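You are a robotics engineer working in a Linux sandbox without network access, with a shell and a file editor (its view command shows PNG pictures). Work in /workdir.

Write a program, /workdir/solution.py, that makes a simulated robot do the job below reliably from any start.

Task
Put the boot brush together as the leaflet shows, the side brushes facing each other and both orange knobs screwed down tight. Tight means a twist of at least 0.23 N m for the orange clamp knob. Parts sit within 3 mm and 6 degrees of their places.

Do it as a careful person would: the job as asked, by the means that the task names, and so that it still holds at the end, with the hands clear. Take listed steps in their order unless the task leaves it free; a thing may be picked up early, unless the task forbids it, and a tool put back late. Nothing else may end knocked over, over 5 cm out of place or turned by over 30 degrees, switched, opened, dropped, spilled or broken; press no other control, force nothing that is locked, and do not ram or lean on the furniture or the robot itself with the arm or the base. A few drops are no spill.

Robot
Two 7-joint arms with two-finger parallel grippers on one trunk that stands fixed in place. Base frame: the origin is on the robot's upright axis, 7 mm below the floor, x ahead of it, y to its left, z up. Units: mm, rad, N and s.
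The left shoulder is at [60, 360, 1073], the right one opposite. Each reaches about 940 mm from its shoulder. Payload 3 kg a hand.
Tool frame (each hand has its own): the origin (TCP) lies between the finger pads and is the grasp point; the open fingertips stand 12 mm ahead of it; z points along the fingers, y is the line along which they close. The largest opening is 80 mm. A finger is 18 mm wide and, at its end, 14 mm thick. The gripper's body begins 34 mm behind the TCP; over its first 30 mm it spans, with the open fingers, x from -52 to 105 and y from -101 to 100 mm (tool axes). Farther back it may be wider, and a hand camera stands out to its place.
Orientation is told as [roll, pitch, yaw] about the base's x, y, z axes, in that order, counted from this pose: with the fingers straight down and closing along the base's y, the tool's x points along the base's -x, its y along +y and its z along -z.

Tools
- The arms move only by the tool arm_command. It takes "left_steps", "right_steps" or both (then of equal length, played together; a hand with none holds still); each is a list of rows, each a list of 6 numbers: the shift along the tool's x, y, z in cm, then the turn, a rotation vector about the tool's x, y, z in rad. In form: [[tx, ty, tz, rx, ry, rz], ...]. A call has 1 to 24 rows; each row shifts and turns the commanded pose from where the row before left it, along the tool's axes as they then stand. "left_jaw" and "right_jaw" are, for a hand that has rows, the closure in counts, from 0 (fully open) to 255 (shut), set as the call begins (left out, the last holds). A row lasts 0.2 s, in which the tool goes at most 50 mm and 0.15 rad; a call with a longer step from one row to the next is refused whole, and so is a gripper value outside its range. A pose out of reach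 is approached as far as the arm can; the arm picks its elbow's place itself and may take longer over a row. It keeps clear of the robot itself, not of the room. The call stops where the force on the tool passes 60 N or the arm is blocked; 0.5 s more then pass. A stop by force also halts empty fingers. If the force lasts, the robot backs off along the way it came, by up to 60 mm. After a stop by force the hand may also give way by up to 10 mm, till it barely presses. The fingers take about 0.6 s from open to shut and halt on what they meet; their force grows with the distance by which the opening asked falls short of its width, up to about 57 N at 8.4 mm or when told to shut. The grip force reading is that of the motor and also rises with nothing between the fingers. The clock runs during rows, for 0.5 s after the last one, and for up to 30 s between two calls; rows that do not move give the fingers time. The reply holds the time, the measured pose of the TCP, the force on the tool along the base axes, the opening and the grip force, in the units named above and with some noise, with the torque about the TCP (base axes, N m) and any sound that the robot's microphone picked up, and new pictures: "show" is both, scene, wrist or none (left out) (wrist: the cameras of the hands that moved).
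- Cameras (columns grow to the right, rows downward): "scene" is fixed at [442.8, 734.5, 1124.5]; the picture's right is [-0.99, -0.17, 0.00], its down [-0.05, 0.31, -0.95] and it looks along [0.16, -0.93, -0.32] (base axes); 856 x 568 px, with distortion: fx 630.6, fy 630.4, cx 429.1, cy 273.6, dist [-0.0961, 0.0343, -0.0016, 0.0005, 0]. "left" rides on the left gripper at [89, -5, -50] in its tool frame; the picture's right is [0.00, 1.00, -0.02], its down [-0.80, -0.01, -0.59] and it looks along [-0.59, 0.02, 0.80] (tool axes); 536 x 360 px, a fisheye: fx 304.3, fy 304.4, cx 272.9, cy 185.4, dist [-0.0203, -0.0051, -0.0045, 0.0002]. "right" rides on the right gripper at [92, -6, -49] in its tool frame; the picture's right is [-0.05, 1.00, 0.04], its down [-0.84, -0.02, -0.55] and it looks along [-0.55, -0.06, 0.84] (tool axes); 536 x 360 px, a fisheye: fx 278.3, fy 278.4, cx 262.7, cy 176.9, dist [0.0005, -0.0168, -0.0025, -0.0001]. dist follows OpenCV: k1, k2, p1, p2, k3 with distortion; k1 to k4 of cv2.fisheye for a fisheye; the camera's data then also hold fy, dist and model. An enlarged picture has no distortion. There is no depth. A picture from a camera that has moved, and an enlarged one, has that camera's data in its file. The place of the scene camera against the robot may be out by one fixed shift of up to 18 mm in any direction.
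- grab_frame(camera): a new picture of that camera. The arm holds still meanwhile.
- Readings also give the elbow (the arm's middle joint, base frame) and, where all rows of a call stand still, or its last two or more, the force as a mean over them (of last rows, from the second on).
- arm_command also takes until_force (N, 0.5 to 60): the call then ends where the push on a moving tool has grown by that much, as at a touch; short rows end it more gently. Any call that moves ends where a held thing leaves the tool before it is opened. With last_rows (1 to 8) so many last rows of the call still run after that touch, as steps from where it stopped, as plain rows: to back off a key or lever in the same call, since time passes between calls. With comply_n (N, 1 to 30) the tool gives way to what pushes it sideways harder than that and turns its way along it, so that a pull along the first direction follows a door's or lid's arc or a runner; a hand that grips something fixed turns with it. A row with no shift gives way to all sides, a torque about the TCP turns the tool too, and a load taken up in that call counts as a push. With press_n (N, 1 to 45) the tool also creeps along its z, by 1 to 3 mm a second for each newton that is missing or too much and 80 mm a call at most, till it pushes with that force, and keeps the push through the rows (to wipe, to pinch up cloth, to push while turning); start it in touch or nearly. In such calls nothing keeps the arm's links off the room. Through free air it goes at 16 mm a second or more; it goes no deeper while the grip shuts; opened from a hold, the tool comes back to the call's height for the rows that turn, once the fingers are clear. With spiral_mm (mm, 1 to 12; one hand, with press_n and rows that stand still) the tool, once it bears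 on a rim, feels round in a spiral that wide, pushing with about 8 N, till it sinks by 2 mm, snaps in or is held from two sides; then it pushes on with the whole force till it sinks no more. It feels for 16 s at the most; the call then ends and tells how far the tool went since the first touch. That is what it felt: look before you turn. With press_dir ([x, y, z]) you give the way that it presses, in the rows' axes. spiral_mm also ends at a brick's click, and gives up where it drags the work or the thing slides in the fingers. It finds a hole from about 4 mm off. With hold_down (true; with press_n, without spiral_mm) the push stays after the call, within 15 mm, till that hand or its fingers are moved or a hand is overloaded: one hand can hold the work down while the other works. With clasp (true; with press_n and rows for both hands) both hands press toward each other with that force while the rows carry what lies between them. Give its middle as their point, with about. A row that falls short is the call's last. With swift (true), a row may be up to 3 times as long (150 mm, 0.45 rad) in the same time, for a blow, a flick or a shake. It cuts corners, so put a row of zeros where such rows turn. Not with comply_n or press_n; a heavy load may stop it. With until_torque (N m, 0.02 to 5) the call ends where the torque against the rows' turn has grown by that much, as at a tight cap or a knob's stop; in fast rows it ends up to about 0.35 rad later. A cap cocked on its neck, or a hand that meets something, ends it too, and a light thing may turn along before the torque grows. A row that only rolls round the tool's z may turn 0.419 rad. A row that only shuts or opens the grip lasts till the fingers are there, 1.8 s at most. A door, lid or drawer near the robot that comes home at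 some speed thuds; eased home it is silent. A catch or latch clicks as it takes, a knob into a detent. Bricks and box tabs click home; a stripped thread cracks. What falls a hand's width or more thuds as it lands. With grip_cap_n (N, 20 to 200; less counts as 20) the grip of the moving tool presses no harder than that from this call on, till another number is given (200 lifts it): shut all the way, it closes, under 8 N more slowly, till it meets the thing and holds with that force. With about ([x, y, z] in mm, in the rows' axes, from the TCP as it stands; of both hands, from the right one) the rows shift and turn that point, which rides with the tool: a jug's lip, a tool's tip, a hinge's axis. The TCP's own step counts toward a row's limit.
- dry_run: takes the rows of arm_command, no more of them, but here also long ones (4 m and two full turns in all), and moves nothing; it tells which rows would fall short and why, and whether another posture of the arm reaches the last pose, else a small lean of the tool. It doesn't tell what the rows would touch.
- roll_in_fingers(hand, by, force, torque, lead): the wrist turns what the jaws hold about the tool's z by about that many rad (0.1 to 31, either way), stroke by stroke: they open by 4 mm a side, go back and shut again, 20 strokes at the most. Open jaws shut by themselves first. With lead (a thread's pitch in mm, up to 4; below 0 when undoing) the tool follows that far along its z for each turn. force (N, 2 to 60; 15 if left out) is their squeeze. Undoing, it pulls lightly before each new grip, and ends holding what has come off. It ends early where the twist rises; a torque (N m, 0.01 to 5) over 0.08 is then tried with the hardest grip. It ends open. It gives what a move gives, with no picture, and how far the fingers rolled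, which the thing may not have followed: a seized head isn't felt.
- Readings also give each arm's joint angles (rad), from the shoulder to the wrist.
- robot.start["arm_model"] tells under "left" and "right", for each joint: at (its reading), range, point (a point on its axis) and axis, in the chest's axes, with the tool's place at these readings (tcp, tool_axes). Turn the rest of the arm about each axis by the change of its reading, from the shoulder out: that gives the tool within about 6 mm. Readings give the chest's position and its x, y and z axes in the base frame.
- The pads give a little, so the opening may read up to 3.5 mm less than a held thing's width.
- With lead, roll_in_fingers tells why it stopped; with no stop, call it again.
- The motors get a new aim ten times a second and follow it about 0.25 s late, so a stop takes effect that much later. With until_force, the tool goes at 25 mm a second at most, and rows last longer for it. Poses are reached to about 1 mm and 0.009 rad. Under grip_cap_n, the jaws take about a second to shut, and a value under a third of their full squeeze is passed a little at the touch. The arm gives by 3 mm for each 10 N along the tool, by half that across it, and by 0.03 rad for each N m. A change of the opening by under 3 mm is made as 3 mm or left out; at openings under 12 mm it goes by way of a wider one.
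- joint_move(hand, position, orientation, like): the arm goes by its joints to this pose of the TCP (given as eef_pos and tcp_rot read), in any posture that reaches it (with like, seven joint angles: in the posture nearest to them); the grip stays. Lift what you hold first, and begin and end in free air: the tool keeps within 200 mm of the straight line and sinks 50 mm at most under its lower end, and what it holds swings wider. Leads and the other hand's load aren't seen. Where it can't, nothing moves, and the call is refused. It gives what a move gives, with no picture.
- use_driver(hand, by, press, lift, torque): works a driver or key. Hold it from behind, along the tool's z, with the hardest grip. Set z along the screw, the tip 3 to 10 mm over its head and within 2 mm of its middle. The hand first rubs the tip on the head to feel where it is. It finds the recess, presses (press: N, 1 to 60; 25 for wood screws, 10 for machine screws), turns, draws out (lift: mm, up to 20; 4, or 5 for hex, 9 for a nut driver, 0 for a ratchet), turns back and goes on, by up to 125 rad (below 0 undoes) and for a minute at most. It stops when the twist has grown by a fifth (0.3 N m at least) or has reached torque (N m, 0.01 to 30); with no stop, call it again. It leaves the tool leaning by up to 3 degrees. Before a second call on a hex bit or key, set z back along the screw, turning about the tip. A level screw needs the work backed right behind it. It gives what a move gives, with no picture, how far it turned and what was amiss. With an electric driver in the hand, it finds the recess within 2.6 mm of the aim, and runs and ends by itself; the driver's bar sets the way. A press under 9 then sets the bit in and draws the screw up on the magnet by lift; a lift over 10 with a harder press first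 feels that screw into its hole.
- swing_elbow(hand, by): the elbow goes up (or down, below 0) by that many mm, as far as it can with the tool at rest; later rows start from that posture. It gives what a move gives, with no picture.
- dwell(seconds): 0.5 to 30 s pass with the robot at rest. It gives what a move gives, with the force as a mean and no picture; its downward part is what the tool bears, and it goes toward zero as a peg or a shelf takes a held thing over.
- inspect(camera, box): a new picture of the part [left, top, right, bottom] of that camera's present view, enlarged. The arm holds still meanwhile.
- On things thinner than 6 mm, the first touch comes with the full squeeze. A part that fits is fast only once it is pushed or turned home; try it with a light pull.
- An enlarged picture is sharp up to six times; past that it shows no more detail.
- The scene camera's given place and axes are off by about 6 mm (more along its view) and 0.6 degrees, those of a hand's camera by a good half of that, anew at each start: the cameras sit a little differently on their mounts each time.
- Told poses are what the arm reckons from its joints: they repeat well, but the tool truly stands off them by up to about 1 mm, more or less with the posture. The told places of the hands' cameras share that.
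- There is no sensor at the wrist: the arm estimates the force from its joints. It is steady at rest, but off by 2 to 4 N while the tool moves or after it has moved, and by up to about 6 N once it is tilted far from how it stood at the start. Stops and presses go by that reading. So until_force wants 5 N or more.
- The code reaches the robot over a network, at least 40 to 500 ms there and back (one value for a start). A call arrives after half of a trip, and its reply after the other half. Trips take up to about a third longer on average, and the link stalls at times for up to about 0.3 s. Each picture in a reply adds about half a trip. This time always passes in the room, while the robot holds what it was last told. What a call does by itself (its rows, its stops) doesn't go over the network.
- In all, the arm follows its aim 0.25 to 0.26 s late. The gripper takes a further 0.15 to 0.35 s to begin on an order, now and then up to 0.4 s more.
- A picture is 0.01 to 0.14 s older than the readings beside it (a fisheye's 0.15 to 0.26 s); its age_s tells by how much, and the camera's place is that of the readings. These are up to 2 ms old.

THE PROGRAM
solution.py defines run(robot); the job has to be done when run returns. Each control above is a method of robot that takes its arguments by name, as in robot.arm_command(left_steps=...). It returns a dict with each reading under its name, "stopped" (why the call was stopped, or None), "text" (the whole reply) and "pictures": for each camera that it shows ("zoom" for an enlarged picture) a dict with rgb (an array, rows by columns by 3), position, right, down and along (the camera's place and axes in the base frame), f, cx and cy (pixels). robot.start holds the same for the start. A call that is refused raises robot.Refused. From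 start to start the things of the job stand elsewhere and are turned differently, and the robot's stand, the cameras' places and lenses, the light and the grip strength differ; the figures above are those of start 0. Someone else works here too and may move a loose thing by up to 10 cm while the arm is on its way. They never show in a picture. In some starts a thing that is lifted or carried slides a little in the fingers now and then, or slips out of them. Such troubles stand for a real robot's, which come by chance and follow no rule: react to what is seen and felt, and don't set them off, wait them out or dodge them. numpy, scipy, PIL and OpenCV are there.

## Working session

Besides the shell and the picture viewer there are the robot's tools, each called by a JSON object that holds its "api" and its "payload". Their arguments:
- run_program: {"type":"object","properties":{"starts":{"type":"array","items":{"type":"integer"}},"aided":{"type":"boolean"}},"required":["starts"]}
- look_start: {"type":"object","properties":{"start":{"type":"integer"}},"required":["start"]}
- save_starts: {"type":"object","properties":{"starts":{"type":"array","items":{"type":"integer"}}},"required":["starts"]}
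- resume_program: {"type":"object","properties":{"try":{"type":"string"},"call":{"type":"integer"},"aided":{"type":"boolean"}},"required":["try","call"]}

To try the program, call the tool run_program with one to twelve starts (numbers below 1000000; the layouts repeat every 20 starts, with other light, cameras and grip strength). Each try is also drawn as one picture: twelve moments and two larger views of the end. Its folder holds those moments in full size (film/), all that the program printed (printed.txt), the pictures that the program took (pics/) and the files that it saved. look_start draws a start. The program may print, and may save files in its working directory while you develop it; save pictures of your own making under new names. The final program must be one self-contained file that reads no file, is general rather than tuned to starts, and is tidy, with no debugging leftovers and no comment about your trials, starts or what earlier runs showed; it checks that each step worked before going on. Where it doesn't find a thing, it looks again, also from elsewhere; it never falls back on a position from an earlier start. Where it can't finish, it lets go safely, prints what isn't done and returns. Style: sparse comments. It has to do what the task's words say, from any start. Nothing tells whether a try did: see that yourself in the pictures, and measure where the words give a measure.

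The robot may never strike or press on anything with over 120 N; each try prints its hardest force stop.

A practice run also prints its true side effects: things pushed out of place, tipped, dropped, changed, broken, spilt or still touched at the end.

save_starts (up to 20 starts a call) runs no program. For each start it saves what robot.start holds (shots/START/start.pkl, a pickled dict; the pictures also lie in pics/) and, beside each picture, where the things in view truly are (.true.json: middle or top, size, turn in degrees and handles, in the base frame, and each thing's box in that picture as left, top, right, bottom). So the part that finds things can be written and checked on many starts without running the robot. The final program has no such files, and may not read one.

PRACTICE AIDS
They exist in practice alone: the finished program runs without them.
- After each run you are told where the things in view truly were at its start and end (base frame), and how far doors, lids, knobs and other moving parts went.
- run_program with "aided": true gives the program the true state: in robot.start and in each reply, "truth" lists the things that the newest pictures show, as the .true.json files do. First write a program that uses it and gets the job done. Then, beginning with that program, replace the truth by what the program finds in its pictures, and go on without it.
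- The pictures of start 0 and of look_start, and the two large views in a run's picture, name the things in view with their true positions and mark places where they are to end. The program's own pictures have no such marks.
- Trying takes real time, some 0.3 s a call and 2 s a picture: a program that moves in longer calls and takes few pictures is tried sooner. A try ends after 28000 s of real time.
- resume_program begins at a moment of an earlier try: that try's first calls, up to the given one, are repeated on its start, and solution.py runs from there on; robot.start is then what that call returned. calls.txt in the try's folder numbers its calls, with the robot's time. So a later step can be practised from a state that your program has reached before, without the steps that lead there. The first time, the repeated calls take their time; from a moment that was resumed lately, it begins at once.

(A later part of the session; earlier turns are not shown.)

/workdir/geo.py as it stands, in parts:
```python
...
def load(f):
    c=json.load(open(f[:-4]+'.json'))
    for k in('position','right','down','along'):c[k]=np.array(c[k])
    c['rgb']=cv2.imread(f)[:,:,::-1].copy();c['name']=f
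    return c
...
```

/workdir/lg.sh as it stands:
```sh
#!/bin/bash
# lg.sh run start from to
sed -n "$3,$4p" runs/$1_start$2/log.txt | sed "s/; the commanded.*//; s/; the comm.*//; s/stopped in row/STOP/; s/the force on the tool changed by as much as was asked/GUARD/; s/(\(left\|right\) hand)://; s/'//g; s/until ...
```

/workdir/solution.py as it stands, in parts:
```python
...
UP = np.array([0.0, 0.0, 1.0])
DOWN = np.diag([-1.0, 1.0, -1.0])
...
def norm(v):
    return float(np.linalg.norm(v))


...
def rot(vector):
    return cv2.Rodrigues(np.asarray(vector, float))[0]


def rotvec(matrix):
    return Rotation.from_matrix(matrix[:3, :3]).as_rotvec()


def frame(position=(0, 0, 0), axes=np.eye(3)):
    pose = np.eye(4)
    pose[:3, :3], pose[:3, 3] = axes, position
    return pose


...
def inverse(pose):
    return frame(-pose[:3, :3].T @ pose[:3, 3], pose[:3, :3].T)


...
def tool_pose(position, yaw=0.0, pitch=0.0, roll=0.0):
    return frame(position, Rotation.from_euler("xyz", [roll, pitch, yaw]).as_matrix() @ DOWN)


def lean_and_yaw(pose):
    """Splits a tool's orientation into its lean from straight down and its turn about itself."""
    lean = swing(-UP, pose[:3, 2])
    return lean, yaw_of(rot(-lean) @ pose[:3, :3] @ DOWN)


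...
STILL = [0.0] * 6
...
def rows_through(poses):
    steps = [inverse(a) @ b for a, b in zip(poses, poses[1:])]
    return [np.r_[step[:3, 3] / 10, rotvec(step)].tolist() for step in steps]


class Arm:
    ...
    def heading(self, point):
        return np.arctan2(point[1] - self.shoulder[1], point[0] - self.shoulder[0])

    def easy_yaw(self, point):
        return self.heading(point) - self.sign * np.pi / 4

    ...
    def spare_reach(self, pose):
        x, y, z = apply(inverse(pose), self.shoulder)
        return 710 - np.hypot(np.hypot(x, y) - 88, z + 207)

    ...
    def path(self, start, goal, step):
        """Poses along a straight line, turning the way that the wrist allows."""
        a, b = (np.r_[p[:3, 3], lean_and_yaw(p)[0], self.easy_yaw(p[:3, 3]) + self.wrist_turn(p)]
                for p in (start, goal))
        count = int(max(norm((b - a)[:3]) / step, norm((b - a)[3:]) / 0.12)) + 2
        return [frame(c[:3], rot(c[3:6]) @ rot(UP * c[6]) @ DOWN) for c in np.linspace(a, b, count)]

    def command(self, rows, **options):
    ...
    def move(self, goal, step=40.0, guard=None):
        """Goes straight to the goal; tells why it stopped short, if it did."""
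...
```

View /workdir/runs/018_start0/film.png

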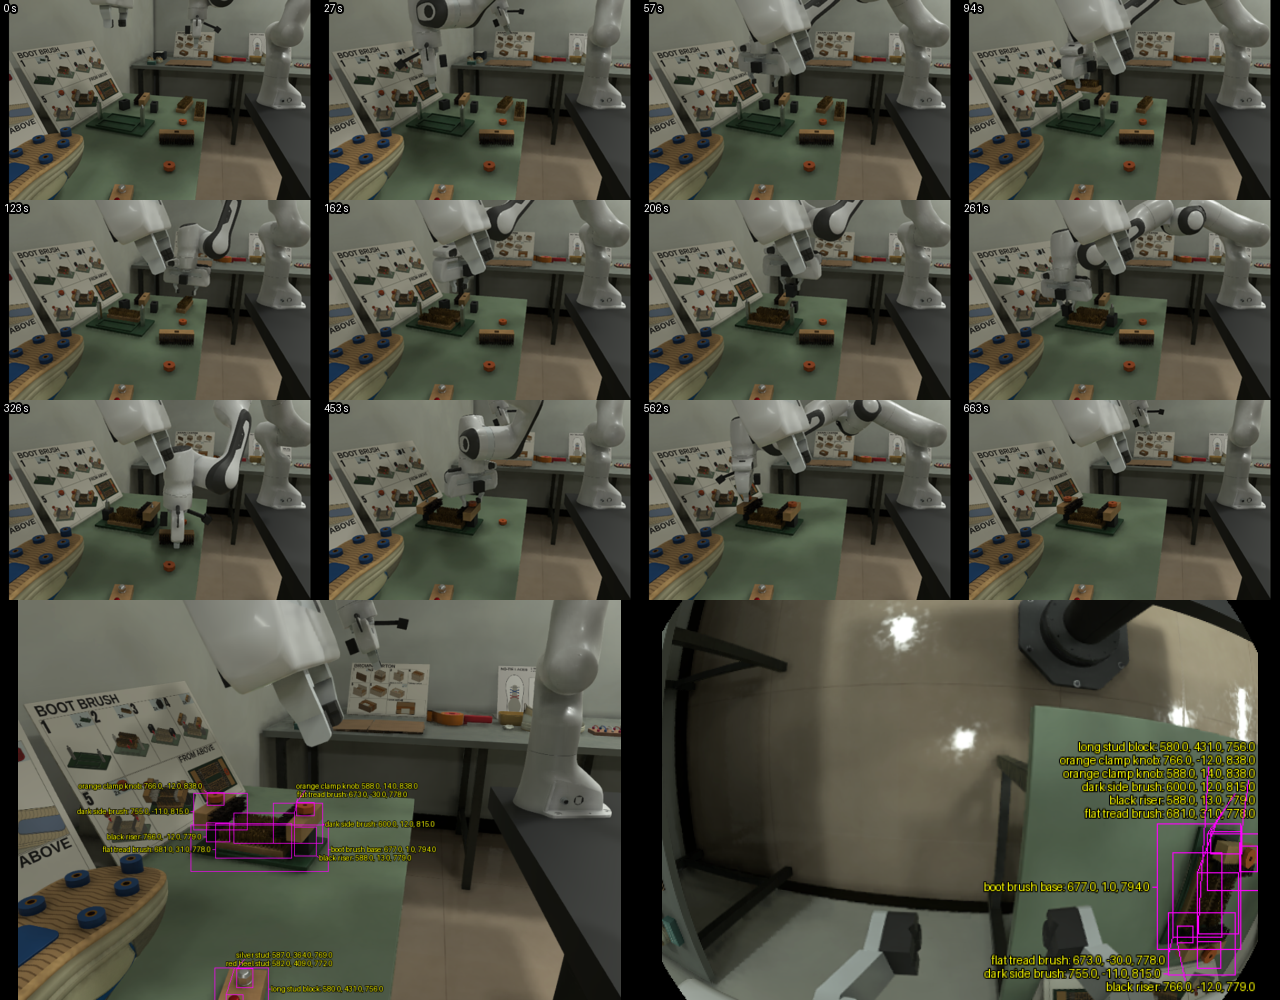

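```bash
cd /workdir; cat > e9.py <<'EOF'

def run(robot):
    class P:
        start = robot.start
        def __getattr__(s, k):
            def call(**kw):
                r = getattr(robot, k)(**kw)
                ex = [l for l in r['text'].split('\n') if not l.startswith(('left', 'right', 'chest', 'time'))]
                if ex and k != 'grab_frame': print('  ', k, r['stopped'], ex, [x for x in r if not x.startswith(('left', 'right', 'chest', 'time'))])
                return r
            return call
    R = P()
    arm = Arm(R, 'right')
    def show(g):
        r = robot.dwell(seconds=0.5); e = inverse(g) @ arm.pose
        print('err %.1f %.3f' % (norm(e[:3, 3]), norm(rotvec(e))), np.round(r['right_joint angles'], 1), r['right_elbow'])
    p = (650, -100, 950)
    arm.move(tool_pose(p, arm.easy_yaw(p))); show(tool_pose(p, arm.easy_yaw(p)))
    for h, turn in ((0, 2.4), (-1.57, -2.4)):
        a = arm.heading(p) + h
        g = frame(p, rot(0.85 * np.array([np.sin(a), -np.cos(a), 0])) @ rot(UP * (arm.easy_yaw(p) + turn)) @ DOWN)
        rows = rows_through(arm.path(arm.aim, g, 40))
        R.dry_run(right_steps=rows[:24])
        arm.command(rows[:24]); show(g)
        before = arm.pose
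        arm.command([STILL]); show(before)
        arm.aim = arm.pose
        g = tool_pose(p, arm.easy_yaw(p))
        arm.command(rows_through(arm.path(arm.aim, g, 40))[:24]); show(g)
        arm.aim = arm.pose
    g = tool_pose((900, -200, 1000))
    print(arm.spare_reach(g), arm.command(rows_through(arm.path(arm.aim, g, 40))), np.round(arm.pose[:3, 3]), np.round(lean_and_yaw(arm.pose)[0], 2))
    arm.aim = arm.pose
    print(arm.command(rows_through(arm.path(arm.aim, tool_pose((600, -200, 1000)), 40))), np.round(arm.pose[:3, 3]))
    r = R.joint_move(hand='right', position=[600, -200, 1000], orientation=[0, 0, 0], like=robot.start['right_joint angles'])
    print(np.round(r['right_joint angles'], 1), r['right_eef_pos'], r['time_s'])
    print([j['range'] for j in robot.start['arm_model']['right']['joints']] if 'joints' in robot.start['arm_model']['right'] else robot.start['arm_model']['right'].keys())
EOF
cat src/[a-e]_*.py e9.py > solution.py
```

```text
(no output)
```

{"api": "run_program", "payload": {"starts": [15]}}

```text
start 15: the program ran to its end; ended at 32 s after 20 calls; force stops 0; side effects: none; picture: runs/021_start15/film.png
truly, at the start (base frame, mm): boot brush base middle [768.0, -138.0, 791.0], turned 100.0 degrees; flat tread brush middle [570.0, 12.0, 762.0], turned -87.0 degrees; black riser middle [861.0, 49.0, 764.0], turned 0.0 degrees; dark side brush middle [721.0, 60.0, 758.0], turned -147.0 degrees; flat tread brush middle [565.0, -190.0, 762.0], turned 2.0 degrees; black riser middle [487.0, -309.0, 764.0], turned -96.0 degrees; dark side brush middle [761.0, -355.0, 758.0], turned 150.0 degrees; orange clamp knob middle [623.0, 131.0, 751.0], turned 147.0 degrees; orange clamp knob middle [502.0, -386.0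, 751.0], turned -163.0 degrees; silver stud middle [588.0, 205.0, 765.0], turned -129.0 degrees; red heel stud middle [616.0, 239.0, 767.0], turned -129.0 degrees; silver stud middle [645.0, 274.0, 765.0], turned -129.0 degrees; long stud block middle [630.0, 257.0, 751.0], turned -129.0 degrees
truly, at the end (base frame, mm): boot brush base middle [768.0, -138.0, 791.0], turned 100.0 degrees; flat tread brush middle [570.0, 12.0, 762.0], turned -87.0 degrees; black riser middle [861.0, 49.0, 764.0], turned 0.0 degrees; dark side brush middle [721.0, 60.0, 758.0], turned -147.0 degrees; flat tread brush middle [565.0, -190.0, 762.0], turned 2.0 degrees; black riser middle [487.0, -309.0, 764.0], turned -96.0 degrees; dark side brush middle [761.0, -355.0, 758.0], turned 150.0 degrees; orange clamp knob middle [623.0, 131.0, 751.0], turned 147.0 degrees; orange clamp knob middle [502.0, -386.0, 751.0], turned -163.0 degrees; silver stud middle [588.0, 205.0, 765.0], turned -129.0 degrees; red heel stud middle [616.0, 239.0, 767.0], turned -129.0 degrees; silver stud middle [645.0, 274.0, 765.0], turned -129.0 degrees; boot brush leaflet middle [1006.0, -155.0, 866.0], turned -99.0 degrees; long stud block middle [630.0, 257.0, 751.0], turned -129.0 degrees
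err 28.0 0.093 [ 0.2  0.3  0.2  1.9 -0.1  0.9 -0.7] [234.9, -305.8, 1343.1]
   dry_run None ['every row is in reach'] ['stopped', 'text', 'every row is in reach', 'pictures']
err 14.4 0.049 [ 1.2  0.6 -1.   2.3 -0.8 -0.5 -2.1] [203.9, -192.1, 1313.0]
err 0.8 0.002 [ 1.2  0.6 -1.   2.3 -0.8 -0.5 -2.1] [203.9, -192.1, 1313.0]
err 4.4 0.712 [ 0.1  0.3  0.3  2.  -0.2  0.5 -1.3] [235.0, -316.9, 1346.0]
err 4.4 2.976 [ 0.1  0.3  0.3  2.  -0.2  0.5 -1.3] [235.0, -316.9, 1346.0]
err 0.0 0.000 [ 0.1  0.3  0.3  2.  -0.2  0.5 -1.3] [235.0, -316.9, 1346.0]
err 4.4 0.715 [ 0.1  0.3  0.3  2.  -0.2  0.5 -1.3] [235.0, -316.9, 1346.0]
-68.71817070228883 None [ 847. -179.  988.] [ 0.02 -0.04  0.  ]
None [ 600. -201. 1000.]
[ 0.3  0.1  0.   2.1 -0.   0.9  0.3] [600.1, -200.0, 999.8] 32.0
dict_keys(['at', 'range', 'point', 'axis', 'slides', 'tcp', 'tool_axes'])
```

```bash
cd /workdir; python3 -c "
import pickle,glob
for n in list(range(20))+[20,21,35,40,41,55,1015,2000]:
    s=pickle.load(open(f'shots/{n}/start.pkl','rb'));print(n,s['left_eef_pos'],s['right_eef_pos'],s['left_tcp_rot'],s['right_tcp_rot'])
print(s['arm_model']['right']['range'],s['arm_model']['left']['range'])
"; ./lg.sh 018 0 1 140 170
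```

```text
0 [633.8, 210.3, 1118.1] [448.1, -320.0, 1020.2] [-0.002, 0.0, 0.0] [0.0, 0.0, 0.002]
1 [615.1, 308.1, 1028.9] [602.0, -287.3, 1114.4] [0.0, 0.0, 0.0] [0.0, -0.002, 0.0]
2 [571.7, 315.8, 1061.8] [586.4, -255.6, 1097.7] [-0.002, -0.002, 0.002] [0.0, 0.0, 0.0]
3 [406.0, 59.7, 1047.7] [415.5, -353.9, 1055.5] [0.0, 0.0, 0.0] [0.0, 0.001, 0.002]
4 [643.0, 150.3, 1075.6] [538.2, -342.7, 1058.0] [0.0, 0.0, 0.002] [0.0, 0.0, 0.002]
5 [550.9, 161.1, 1112.6] [476.8, -240.7, 1086.3] [0.0, 0.0, 0.0] [0.0, -0.002, 0.002]
6 [539.4, 236.2, 1017.8] [515.2, -270.5, 1022.2] [0.0, 0.0, 0.0] [0.0, -0.003, 0.0]
7 [661.0, 121.7, 1113.8] [561.9, -375.7, 1112.1] [0.0, 0.0, 0.0] [0.0, 0.0, 0.0]
8 [589.4, 238.9, 1056.8] [435.3, -277.8, 1104.1] [0.0, 0.0, 0.0] [0.0, 0.0, 0.0]
9 [535.2, 349.3, 1102.7] [621.9, -157.8, 1116.4] [0.0, 0.0, 0.0] [0.0, 0.0, 0.0]
10 [504.1, 286.3, 1111.4] [524.2, -204.0, 1111.6] [0.0, 0.0, -0.002] [0.0, 0.002, -0.002]
11 [560.9, 329.9, 1073.4] [644.1, -149.2, 1080.4] [0.0, 0.0, 0.0] [0.0, -0.002, 0.002]
12 [540.3, 295.4, 1021.2] [603.1, -324.4, 1070.4] [0.0, 0.0, 0.0] [0.0, 0.0, -0.004]
13 [528.2, 175.7, 1091.5] [559.8, -254.8, 1063.0] [0.0, 0.0, -0.002] [0.0, 0.0, -0.002]
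14 [469.0, 266.8, 1122.9] [503.0, -191.2, 1075.7] [0.0, 0.0, -0.002] [0.0, 0.0, 0.001]
15 [613.6, 25.1, 1125.9] [436.1, -370.8, 1048.8] [0.0, 0.0, 0.0] [-0.002, 0.002, 0.0]
16 [537.1, 171.7, 1065.3] [581.4, -363.6, 1058.8] [0.0, 0.0, 0.002] [0.0, 0.0, 0.002]
17 [636.4, 178.7, 1050.5] [507.1, -251.6, 1020.5] [0.0, 0.0, -0.002] [0.0, 0.0, -0.002]
18 [657.1, 184.3, 1103.4] [570.2, -256.3, 1026.3] [0.0, 0.0, 0.0] [0.0, 0.0, -0.002]
19 [543.5, 375.5, 1066.4] [527.7, -107.5, 1052.8] [0.0, 0.0, 0.0] [0.002, 0.0, 0.0]
20 [588.1, 198.9, 1060.5] [577.7, -327.5, 1100.0] [0.0, 0.0, 0.0] [0.0, -0.002, 0.0]
21 [544.9, 209.6, 1033.5] [468.3, -232.0, 1110.1] [0.0, 0.0, 0.0] [0.0, 0.0, 0.0]
35 [590.7, 102.1, 1087.4] [456.3, -375.9, 1112.2] [0.0, 0.0, 0.0] [0.0, 0.002, 0.0]
40 [673.3, 108.2, 1105.1] [527.9, -273.7, 1041.3] [0.0, 0.002, -0.002] [0.0, 0.002, 0.004]
41 [640.8, 218.3, 1090.9] [550.6, -255.4, 1040.2] [0.0, 0.002, 0.0] [0.0, 0.0, 0.0]
55 [640.6, 32.6, 1097.4] [576.8, -380.6, 1037.8] [0.0, 0.0, 0.0] [0.0, -0.002, 0.0]
1015 [601.4, 104.5, 1055.7] [485.3, -405.2, 1085.0] [0.002, 0.002, -0.002] [0.0, 0.0, 0.0]
2000 [406.7, 57.4, 1053.6] [528.8, -384.2, 1071.2] [0.0, 0.0, 0.0] [0.002, -0.002, -0.004]
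[[-2.86234, 2.86234], [-1.72788, 1.72788], [-2.86234, 2.86234], [0.10472, 3.03687], [-2.86234, 2.86234], [-0.57596, 3.12414], [-3.64774, 2.07694]] [[-2.86234, 2.86234], [-1.72788, 1.72788], [-2.86234, 2.86234], [0.10472, 3.03687], [-2.86234, 2.86234], [-0.57596, 3.12414], [-3.64774, 2.07694]]
2|0 > let_go
2|0 > survey 
3|3 cmd l 7 [490.6 420.7 1070.2] [0.002 0.401 0.002] F [2.6 -0.3 -2.2] Tz 0.13 w 79.9 
4|6 cmd r 9 [709.7 -130.1 1069.5] [-0.004 0.3 -0.002] F [2.4 -0.2 0.7] Tz 0.07 w 79.9 
6|8 cmd r 5 [589.6 -231.0 1070.2] [0.004 0.454 0.002] F [0.9 -1.2 1.4] Tz 0.05 w 79.9 
8|10 cmd r 6 [489.8 -420.5 1069.3] [0.005 0.398 0.002] F [1.6 1.0 1.1] Tz 0.08 w 79.9 
10|14 cmd l 10 [709.8 128.9 1070.0] [0.002 0.299 -0.002] F [0.6 -1.7 -1.2] Tz -0.33 w 79.9 
12|17 cmd l 5 [590.7 228.8 1070.6] [0.0 0.447 -0.004] F [-0.3 -0.5 -0.6] Tz 0.03 w 79.9 
14|20 cmd l 6 [490.1 419.7 1070.4] [0.0 0.398 0.0] F [0.5 -1.1 -0.8] Tz -0.3 w 79.9 
15|20 fit#0 rough base sup 0.85 n 656 d [-1.1 -1. 7.3 0 0 -2.2] [706.9 11. 744.6] y170.3 t0.0 ERR [-3.1 -3. -0.6] 0.3
15|20 fit#1 rough base sup 0.82 n 638 d [-2.3 -3.4 1. 0 0 -2. ] [709.7 12.6 738.1] y170.5 t0.0 ERR [-0.3 -1.4 -6.9] 0.5
16|27 cmd l 24 [705.5 74.8 933.8] [-0.024 -0.07 -2.8] F [0.9 -0.4 -0.1] Tz -0.2 w 79.9 
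17|29 cmd l 6 [749.4 3.1 905.6] [-0.003 -0.002 2.906] F [2.2 -0.2 -0.4] Tz -0.05 w 79.9 
19|34 cmd l 19 [702.2 49.9 905.5] [0.0 -0.004 -1.274] F [0.1 -1.0 -1.5] Tz 0.12 w 79.9 
21|40 cmd l 19 [685.9 -16.4 905.7] [0.0 0.0 0.82] F [1.9 -2.0 -1.1] Tz -0.04 w 79.9 
23|44 cmd l 13 [489.4 420.1 1070.3] [-0.002 0.4 0.002] F [0.0 -1.8 -1.7] Tz -0.21 w 79.9 
24|50 cmd r 24 [697.9 -60.1 934.1] [0.027 -0.059 2.817] F [1.3 -1.0 2.4] Tz 0.01 w 79.9 
25|52 cmd r 6 [740.2 15.1 904.9] [0.002 0.002 -2.882] F [2.6 1.3 2.0] Tz 0.03 w 79.9 
27|57 cmd r 19 [702.9 -26.5 905.4] [-0.003 0.004 1.3] F [1.3 0.3 -0.8] Tz 0.1 w 79.9 
29|62 cmd r 19 [685.4 40.3 905.5] [0.0 -0.005 -0.793] F [1.0 0.1 -1.2] Tz 0.02 w 79.9 
30|62 fit#2 find_base base sup 0.99 n 255 d [0.1 0 0.1 -0.2 0.1 0 ] [713.3 11.9 740.8] y170.2 t0.2 ERR [3.3 -2. -4.4] 0.2
30|62 fit#3 find_base base sup 0.84 n 167 d [0. 0.4 -0.3 0.8 -0.2 0.1] [713.5 13.1 740.4] y170.3 t0.8 ERR [3.3 -1.6 -4.8] 0.3
30|62 fit#4 find_base base sup 0.73 n 201 d [-1.3 -4.8 2.6 0.4 0.4 0.3] [711.7 7.5 743.3] y170.5 t0.5 ERR [2. -6.8 -1.9] 0.5
30|62 fit#5 find_base base sup 0.96 n 262 d [0.2 0.1 0.1 0 0.3 -0.1] [713.3 12. 740.8] y170.1 t0.3 ERR [3.5 -1.9 -4.4] 0.1
30|62 fit#6 find_base base sup 0.85 n 144 d [-0.4 0.5 1.7 0.4 0 0.2] [713. 12.8 742.4] y170.4 t0.4 ERR [2.9 -1.6 -2.8] 0.4
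30|62 fit#7 find_base base sup 0.75 n 195 d [-0.9 2.4 2.1 0.1 0.2 -0.3] [712.2 14.4 742.8] y170.0 t0.2 ERR [2.4 0.4 -2.4] -0.0
30|62 fit#8 find_base base sup 0.98 n 254 d [-9.8 2.9 1.5 0.1 -0.5 -0.1] [704. 15. 742.2] y170.1 t0.6 ERR [-6.5 0.9 -3. ] 0.1
30|62 fit#9 find_base base sup 0.88 n 230 d [-1.6 -4.7 1. 0.3 0.1 0 ] [711.7 7.5 741.7] y170.2 t0.3 ERR [1.7 -6.7 -3.5] 0.2
30|62 fit#10 find_base base sup 0.99 n 232 d [1.5 6.6 1.1 -0.4 0.3 -0.1] [714.5 18.3 741.8] y170.1 t0.5 ERR [4.8 4.6 -3.4] 0.1
30|62 fit#11 find_base base sup 0.95 n 246 d [-9.7 4. 2.8 0.2 -0.4 0 ] [704. 16.2 743.5] y170.2 t0.4 ERR [-6.4 2. -1.7] 0.2
30|62 fit#12 find_base base sup 0.94 n 251 d [1.6 7. 2. -0.3 0 0.1] [714.9 18.7 742.7] y170.3 t0.3 ERR [4.9 5. -2.5] 0.3
30|62 fit#13 find_base base sup 0.99 n 229 d [-1.2 -4.4 1.8 0.2 0.3 0 ] [711.8 7.7 742.5] y170.2 t0.3 ERR [2. -6.4 -2.7] 0.2
30|62 fit#14 find_base base sup 0.98 n 254 d [-0.1 -0.3 0 0 0 0 ] [710. 13.6 746. ] y170.2 t0.0 ERR [0 -0.4 0.5] 0.2
30|62 fit#15 find_base base sup 0.88 n 230 d [-0.1 -0.3 0 0 0 0 ] [710. 13.7 746. ] y170.2 t0.0 ERR [0. -0.3 0.5] 0.2
30|62 fit#16 find_base base sup 0.97 n 232 d [0 -0.3 0 0 0 0 ] [710.1 13.6 746. ] y170.2 t0.0 ERR [0.1 -0.4 0.5] 0.2
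30|62 fit#17 find_base base sup 0.96 n 246 d [-0.1 0.2 0 0 0 0 ] [710. 14.2 746. ] y170.2 t0.0 ERR [0 0.2 0.5] 0.2
30|62 fit#18 find_base base sup 0.93 n 251 d [0.2 0.2 0 0 0 0 ] [710.2 14.1 746. ] y170.2 t0.0 ERR [0.2 0.1 0.5] 0.2
30|62 fit#19 find_base base sup 0.99 n 230 d [0.1 0.2 0 0 0 0 ] [710.2 14.1 746. ] y170.2 t0.0 ERR [0.2 0.1 0.5] 0.2
30|62 fit#20 sits tread brush sup 0.03 n 232 d [0.2 3.4 0.6 0 0 -3.6] [704.9 -13.6 758. ] y166.5 t0.0 ERR [221.9 189.4 11.1] -89.5
30|62 fit#21 sits tread brush sup 0.01 n 232 d [-1.1 -1.3 4.1 0 0 -0.3] [714.3 43.5 761.5] y169.9 t0.0 ERR [231.3 246.5 14.6] -86.1
30|62 fit#22 find_upright tread brush sup 1.00 n 169 d [-1.8 1.4 0 0 0 1.2] [482.2 -202.6 746. ] y76.2 t0.0 ERR [-0.8 0.4 -0.9] 0.2
30|62 fit#23 find_upright tread brush sup 1.00 n 149 d [-6.2 -2. 0 0 0 -1.9] [417.8 -134. 746. ] y88.1 t0.0 ERR [-0.2 0 -0.9] 0.1
30|62 fit#24 sits riser sup 0.28 n 360 d [3.7 2.6 5.8 0 0 -3.4] [624.7 31.9 763.3] y166.8 t0.0 ERR [12.7 171.9 15.7] -14.2
30|62 fit#25 sits riser sup 0.25 n 225 d [-5.7 -5.2 -7.1 0 0 -0.3] [793.4 -6.7 750.4] y169.9 t0.0 ERR [46.4 138.3 2.8] 21.9
30|62 fit#26 find_upright riser sup 1.00 n 315 d [-0.6 -0.3 0 0 0 0.6] [611.4 -140.3 746. ] y0.6 t0.0 ERR [-0.6 -0.3 -1.5] -0.4
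30|62 fit#27 find_upright riser sup 1.00 n 292 d [2.7 -5.3 0 0 0 12.3] [746.7 -145.3 746. ] y147.3 t0.0 ERR [-0.3 -0.3 -1.5] -0.7
30|62 fit#28 find_upright riser sup 0.29 n 134 d [9.3 3.3 0 0 0 -0.8] [669.3 579.3 746. ] y-0.8 t0.0 ERR [57.3 719.3 -1.5] -1.8
30|62 fit#29 find_upright riser sup 0.28 n 180 d [8.8 2.9 0 0 0 -3.2] [664.8 474.9 746. ] y11.8 t0.0 ERR [52.8 614.9 -1.5] 10.8
30|62 fit#30 find_upright riser sup 0.43 n 141 d [-3.1 -9.5 0 0 0 24.1] [880.9 42.5 746. ] y24.1 t0.0 ERR [133.9 187.5 -1.5] 56.1
30|62 fit#31 sits side brush sup 0.10 n 558 d [3.7 2.9 -8.7 0 0 4. ] [624.6 31.4 789.7] y-5.8 t0.0 ERR [144.9 -68.8 42.9] 77.2
30|62 fit#32 sits side brush sup 0.14 n 230 d [-5.8 2.1 -9.5 0 0 -0.8] [793.3 0.4 788.8] y169.4 t0.0 ERR [89.2 249.7 42. ] -9.6
30|62 fit#33 find_upright side brush sup 0.99 n 423 d [4.2 1. 0 0 0 -0.6] [679.8 -246.9 746. ] y-0.6 t0.0 ERR [0.2 0 -0.8] 0.4
30|62 fit#34 find_upright side brush sup 0.97 n 383 d [-0.3 -0.8 0 0 0 -0.7] [493.2 86.9 746. ] y96.8 t0.0 ERR [-0.3 0.2 -0.8] -0.2
30|62 fit#35 find_upright side brush sup 0.38 n 188 d [0.1 21.9 0 0 0 0.5] [516.7 610.5 746. ] y-22.0 t0.0 ERR [36.1 506.9 -0.8] 61.0
30|62 fit#36 find_upright side brush sup 0.32 n 297 d [1.5 3.4 0 0 0 -1.3] [577.2 390. 746. ] y6.2 t0.0 ERR [97.5 292.4 -0.8] 89.2
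30|62 fit#37 find_upright side brush sup 0.25 n 253 d [2.5 -5.8 0 0 0 0 ] [586.7 427.8 746. ] y-172.5 t0.0 ERR [82.5 327.2 -0.8] -89.5
30|62 fit#38 find_upright side brush sup 0.33 n 243 d [3.4 -5.1 0 0 0 -0.2] [583.6 460.5 746. ] y-172.7 t0.0 ERR [79.4 359.9 -0.8] -89.7
30|62 fit#39 sits knob sup 0.09 n 365 d [-5.1 -3.4 0.8 0 0 -2.3] [616. 25.9 829.6] y167.9 t0.0 ERR [135. 58.9 82.7] 0.9
30|62 fit#40 sits knob sup 0.07 n 189 d [1.8 -6.5 -4.6 0 0 -2.6] [800.9 -8. 824.2] y167.6 t0.0 ERR [319.9 25. 77.3] 0.6
30|62 fit#41 find_upright knob sup 0.97 n 248 d [0.8 -0.5 0 0 0 19.2] [480.8 -32.5 746. ] y26.7 t0.0 ERR [-0.2 0.5 -0.9] -5.3
30|62 fit#42 find_upright knob sup 1.00 n 248 d [0.9 3. 0 0 0 -9.1] [496.9 247. 746. ] y-1.6 t0.0 ERR [-0.1 0 -0.9] 4.4
30|62 fit#43 find_upright knob sup 0.36 n 86 d [-0.2 -1.4 0 0 0 7.7] [931.8 -93.4 746. ] y15.2 t0.0 ERR [450.8 -60.4 -0.9] -16.8
30|62 > step tread brush
30|62 > approach 
30|62 > next_move 
30|62 < next_move right cost 6.4 open 57 at [418. -134. 766.] lean [0. 0 0.] -> seat [704.7 -17. 757.4] y170.2 t0.0
31|71 cmd r 1 {right_jaw: 73} [685.5 40.1 905.5] [0.0 -0.005 -0.79] F [1.1 0.0 -1.2] Tz 0.02 w 57.0 
32|76 cmd r 21 [418.7 -134.6 905.3] [0.0 0.002 1.541] F [1.3 0.3 -0.2] Tz 0.05 w 57.0 
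33|80 cmd r 3 {force: 12} [418.3 -134.7 825.7] [0.002 0.002 1.54] F [2.5 -1.2 1.8] Tz 0.14 w 57.0 
34|80 fit#44 approach tread brush sup 1.00 n 21 d [0.1 0.7 0 0 0 -0.3] [418. -133.3 746. ] y87.8 t0.0 ERR [0 0.7 -0.9] -0.2
34|80 > next_move 
34|80 < next_move right cost 1.3 open 57 at [418. -133. 766.] lean [0. 0 0.] -> seat [704.7 -17. 757.4] y170.2 t0.0
34|80 > take 
35|82 cmd r 1 {right_jaw: 73} [418.3 -134.7 825.7] [0.002 0.002 1.54] F [2.6 -1.1 1.7] Tz 0.14 w 57.0 
36|83 cmd r 2 {force: 12} [418.1 -133.5 825.5] [0.002 0.002 1.54] F [2.4 -1.4 2.1] Tz 0.18 w 57.0 
37|86 cmd r 3 {force: 10} [418.6 -134.0 766.1] [-0.004 0.0 1.534] F [1.5 -0.4 0.1] Tz 0.13 w 57.0 
38|88 cmd r 1 {right_jaw: 255} [418.6 -134.0 766.0] [-0.004 0.0 1.533] F [2.2 0.8 0.9] Tz 0.16 w 40.8 
38|88 > fit right tread brush tread brush[704.7 -17. 757.4] y170.2 t0.0
38|88 > line_up right tread brush tread brush[704.7 -17. 757.4] y170.2 t0.0
39|90 cmd r 8 [418.1 -133.7 905.2] [-0.004 0.002 1.533] F [3.0 2.2 0.4] Tz -0.11 w 40.8 
40|94 cmd r 13 [705.9 -17.4 904.9] [-0.003 0.0 2.967] F [0.6 0.1 -0.6] Tz 0.04 w 40.5 
41|99 cmd r 4 {force: 12} [705.8 -17.8 800.3] [-0.003 0.0 2.965] F [3.1 -0.8 2.0] Tz 0.09 w 40.5 
42|99 > check_hold right 
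42|99 fit#45 check_hold tread brush sup 0.29 n 21 d [0. 0.1 0 0 0 0 ] [704.7 -17.9 780.8] y170.0 t0.2 ERR [-0.3 0 6.8] 0.0
42|99 fit#46 check_hold tread brush sup 1.00 n 21 d [0.2 0 8.1 0 -0.1 0 ] [704.9 -17.9 772.7] y170.0 t0.2 ERR [-0.1 0 -1.3] 0.0
42|99 fit#47 track_base base sup 0.95 n 61 d [-0.6 0.8 0 0 0 -0.4] [709.5 14.7 746. ] y169.8 t0.0 ERR [-0.5 0.7 0.5] -0.2
42|99 fit#48 track_base base sup 0.93 n 61 d [-0.6 0.8 0 0 0 -0.4] [709.5 14.7 746. ] y169.8 t0.0 ERR [-0.5 0.7 0.5] -0.2
43|101 cmd r 2 {force: 12} [704.6 -16.7 808.0] [-0.003 0.0 2.965] F [1.7 0.8 0.0] Tz 0.06 w 40.5 
44|101 > check_hold right 
44|101 fit#49 check_hold tread brush sup 1.00 n 21 d [0 0 0 0 0 -0.] [703.6 -17.2 779.8] y170.0 t0.2 ERR [-0.3 -0.2 -1.2] 0.0
44|101 fit#50 check_hold tread brush sup 1.00 n 21 d [0 0 0 0 0.2 0 ] [703.7 -17.2 779.8] y170.0 t0.2 ERR [-0.3 -0.2 -1.2] 0.0
44|101 fit#51 track_base base sup 0.93 n 56 d [0.2 -0.5 0 0 0 0.4] [709.7 14.2 746. ] y170.2 t0.0 ERR [-0.3 0.2 0.5] 0.2
44|101 fit#52 track_base base sup 0.93 n 56 d [0.2 -0.5 0 0 0 0.4] [709.7 14.2 746. ] y170.2 t0.0 ERR [-0.3 0.2 0.5] 0.2
45|103 cmd r 2 {force: 12} [704.5 -16.7 807.9] [-0.003 0.0 2.965] F [1.7 0.6 -0.1] Tz 0.05 w 40.5 
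45|103 > insert right tread brush[704.3 -16.7 757.4] y170.2 t0.0
46|106 cmd r 14 {force: 7} [705.0 -17.1 785.3] [-0.002 -0.003 2.967] F [1.8 0.6 4.8] Tz 0.13 w 40.5 
46|106 < insert True
46|106 > release right
47|108 cmd r 1 {right_jaw: 74} [704.7 -16.8 782.9] [-0.002 -0.002 2.976] F [0.6 -0.2 2.8] Tz 0.18 w 56.7 
48|109 cmd r 5 [705.1 -16.6 813.2] [-0.002 -0.002 2.976] F [2.0 1.7 0.6] Tz 0.05 w 56.7 
49|111 cmd r 5 [704.7 -16.6 905.8] [-0.002 -0.002 2.976] F [0.8 0.1 0.0] Tz -0.06 w 56.7 
49|111 > check_seat right tread brush
51|113 cmd r 3 [747.7 1.1 910.5] [0.005 0.0 2.806] F [0.6 1.2 1.7] Tz 0.05 w 56.7 
52|113 fit#53 track_base base sup 1.00 n 331 d [0.1 0.2 0 0 0 -0.1] [709.7 14.4 746. ] y170.1 t0.0 ERR [-0.3 0.4 0.5] 0.1
52|113 fit#54 track_base base sup 1.00 n 331 d [0.1 0.2 0 0 0 -0.1] [709.7 14.4 746. ] y170.1 t0.0 ERR [-0.3 0.4 0.5] 0.1
52|113 fit#55 sits tread brush sup 0.81 n 42 d [-0.1 -0.2 0.5 0 0 0.4] [704.2 -16.7 758. ] y170.5 t0.0 ERR [-0.8 0.3 -1. ] 0.5
52|113 > step tread brush
52|113 > approach 
52|113 > next_move 
52|113 < next_move right cost 2.5 open 60 at [482. -203. 766.] lean [0. 0 0.] -> seat [715.1 45.3 757.4] y-9.9 t0.0
53|115 cmd r 1 {right_jaw: 65} [747.8 1.2 910.9] [0.004 0.002 2.806] F [1.1 0.8 1.8] Tz 0.0 w 59.7 
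54|119 cmd r 14 [482.3 -203.0 905.9] [-0.005 0.0 1.33] F [1.0 0.7 -0.7] Tz 0.0 w 59.7 
55|123 cmd r 3 {force: 12} [482.4 -202.7 825.6] [-0.003 0.002 1.332] F [1.2 1.2 1.8] Tz 0.25 w 59.7 
56|123 fit#56 approach tread brush sup 1.00 n 21 d [-0.1 0.4 0 0 0 0.2] [482.1 -202.1 746. ] y76.4 t0.0 ERR [-0.9 0.9 -0.9] 0.4
56|123 > next_move 
56|123 < next_move right cost -2.0 open 60 at [482. -202. 766.] lean [0. 0 0.] -> seat [715.1 45.3 757.4] y-9.9 t0.0
56|123 > take 
57|125 cmd r 1 {right_jaw: 65} [482.4 -202.7 825.7] [-0.003 0.002 1.332] F [1.2 1.3 1.8] Tz 0.26 w 59.7 
58|126 cmd r 2 {force: 12} [482.1 -201.7 825.9] [-0.003 0.002 1.332] F [0.7 1.3 2.3] Tz 0.28 w 59.7 
59|129 cmd r 3 {force: 10} [481.7 -202.2 766.0] [-0.003 0.0 1.332] F [1.3 2.7 0.5] Tz 0.13 w 59.7 
60|131 cmd r 1 {right_jaw: 255} [481.6 -202.1 766.3] [-0.003 0.002 1.332] F [2.7 2.7 -0.1] Tz 0.2 w 40.8 
60|131 > fit right tread brush tread brush[715.1 45.3 757.4] y-9.9 t0.0
60|131 > line_up right tread brush tread brush[715.1 45.3 757.4] y-9.9 t0.0
61|134 cmd r 8 [482.1 -202.7 905.9] [-0.003 0.002 1.332] F [2.9 -0.6 0.2] Tz -0.15 w 40.8 
62|137 cmd r 14 [714.7 45.9 905.9] [-0.003 0.002 -0.173] F [2.3 1.4 -0.1] Tz 0.03 w 40.8 
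63|142 cmd r 4 {force: 12} [715.3 45.0 800.2] [-0.003 0.0 -0.173] F [1.3 2.8 -0.5] Tz 0.12 w 40.8 
64|142 > check_hold right 
64|142 fit#57 check_hold tread brush sup 0.76 n 21 d [0.4 0.4 0 0 0 0 ] [715.4 46.1 780.3] y-9.8 t0.2 ERR [0.4 1.2 -0.7] 0.2
64|142 fit#58 check_hold tread brush sup 1.00 n 21 d [0. 0.2 1.1 0 -0.1 0 ] [715.7 45.8 779.2] y-9.8 t0.2 ERR [0.7 0.9 -1.7] 0.2
64|142 fit#59 track_base base sup 1.00 n 17 d [0.9 0.1 0 0 0 0.1] [710.7 14.6 746. ] y170.2 t0.0 ERR [0.7 0.6 0.5] 0.2
64|142 fit#60 track_base base sup 1.00 n 17 d [0.9 0.1 0 0 0 0 ] [710.6 14.5 746. ] y170.1 t0.0 ERR [0.6 0.5 0.5] 0.1
65|144 cmd r 2 {force: 12} [715.3 45.1 801.0] [-0.003 0.002 -0.173] F [0.8 2.5 -0.5] Tz 0.06 w 40.8 
65|144 > insert right tread brush[715.1 45.3 757.4] y-9.9 t0.0
66|148 cmd r 14 {force: 7} [715.2 45.1 777.9] [0.004 0.002 -0.173] F [2.2 0.2 4.0] Tz 0.27 w 40.8 
66|148 < insert True
66|148 > release right
67|149 cmd r 1 {right_jaw: 109} [714.5 46.3 777.4] [0.0 0.0 -0.171] F [4.6 3.4 2.1] Tz 0.14 w 45.6 
68|151 cmd r 5 [714.4 45.3 806.5] [0.003 0.0 -0.173] F [0.6 0.7 -1.1] Tz -0.1 w 45.9 
69|153 cmd r 5 [715.0 45.0 906.8] [0.003 0.0 -0.173] F [1.9 -0.2 1.1] Tz -0.04 w 45.9 
69|153 > check_seat right tread brush
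```

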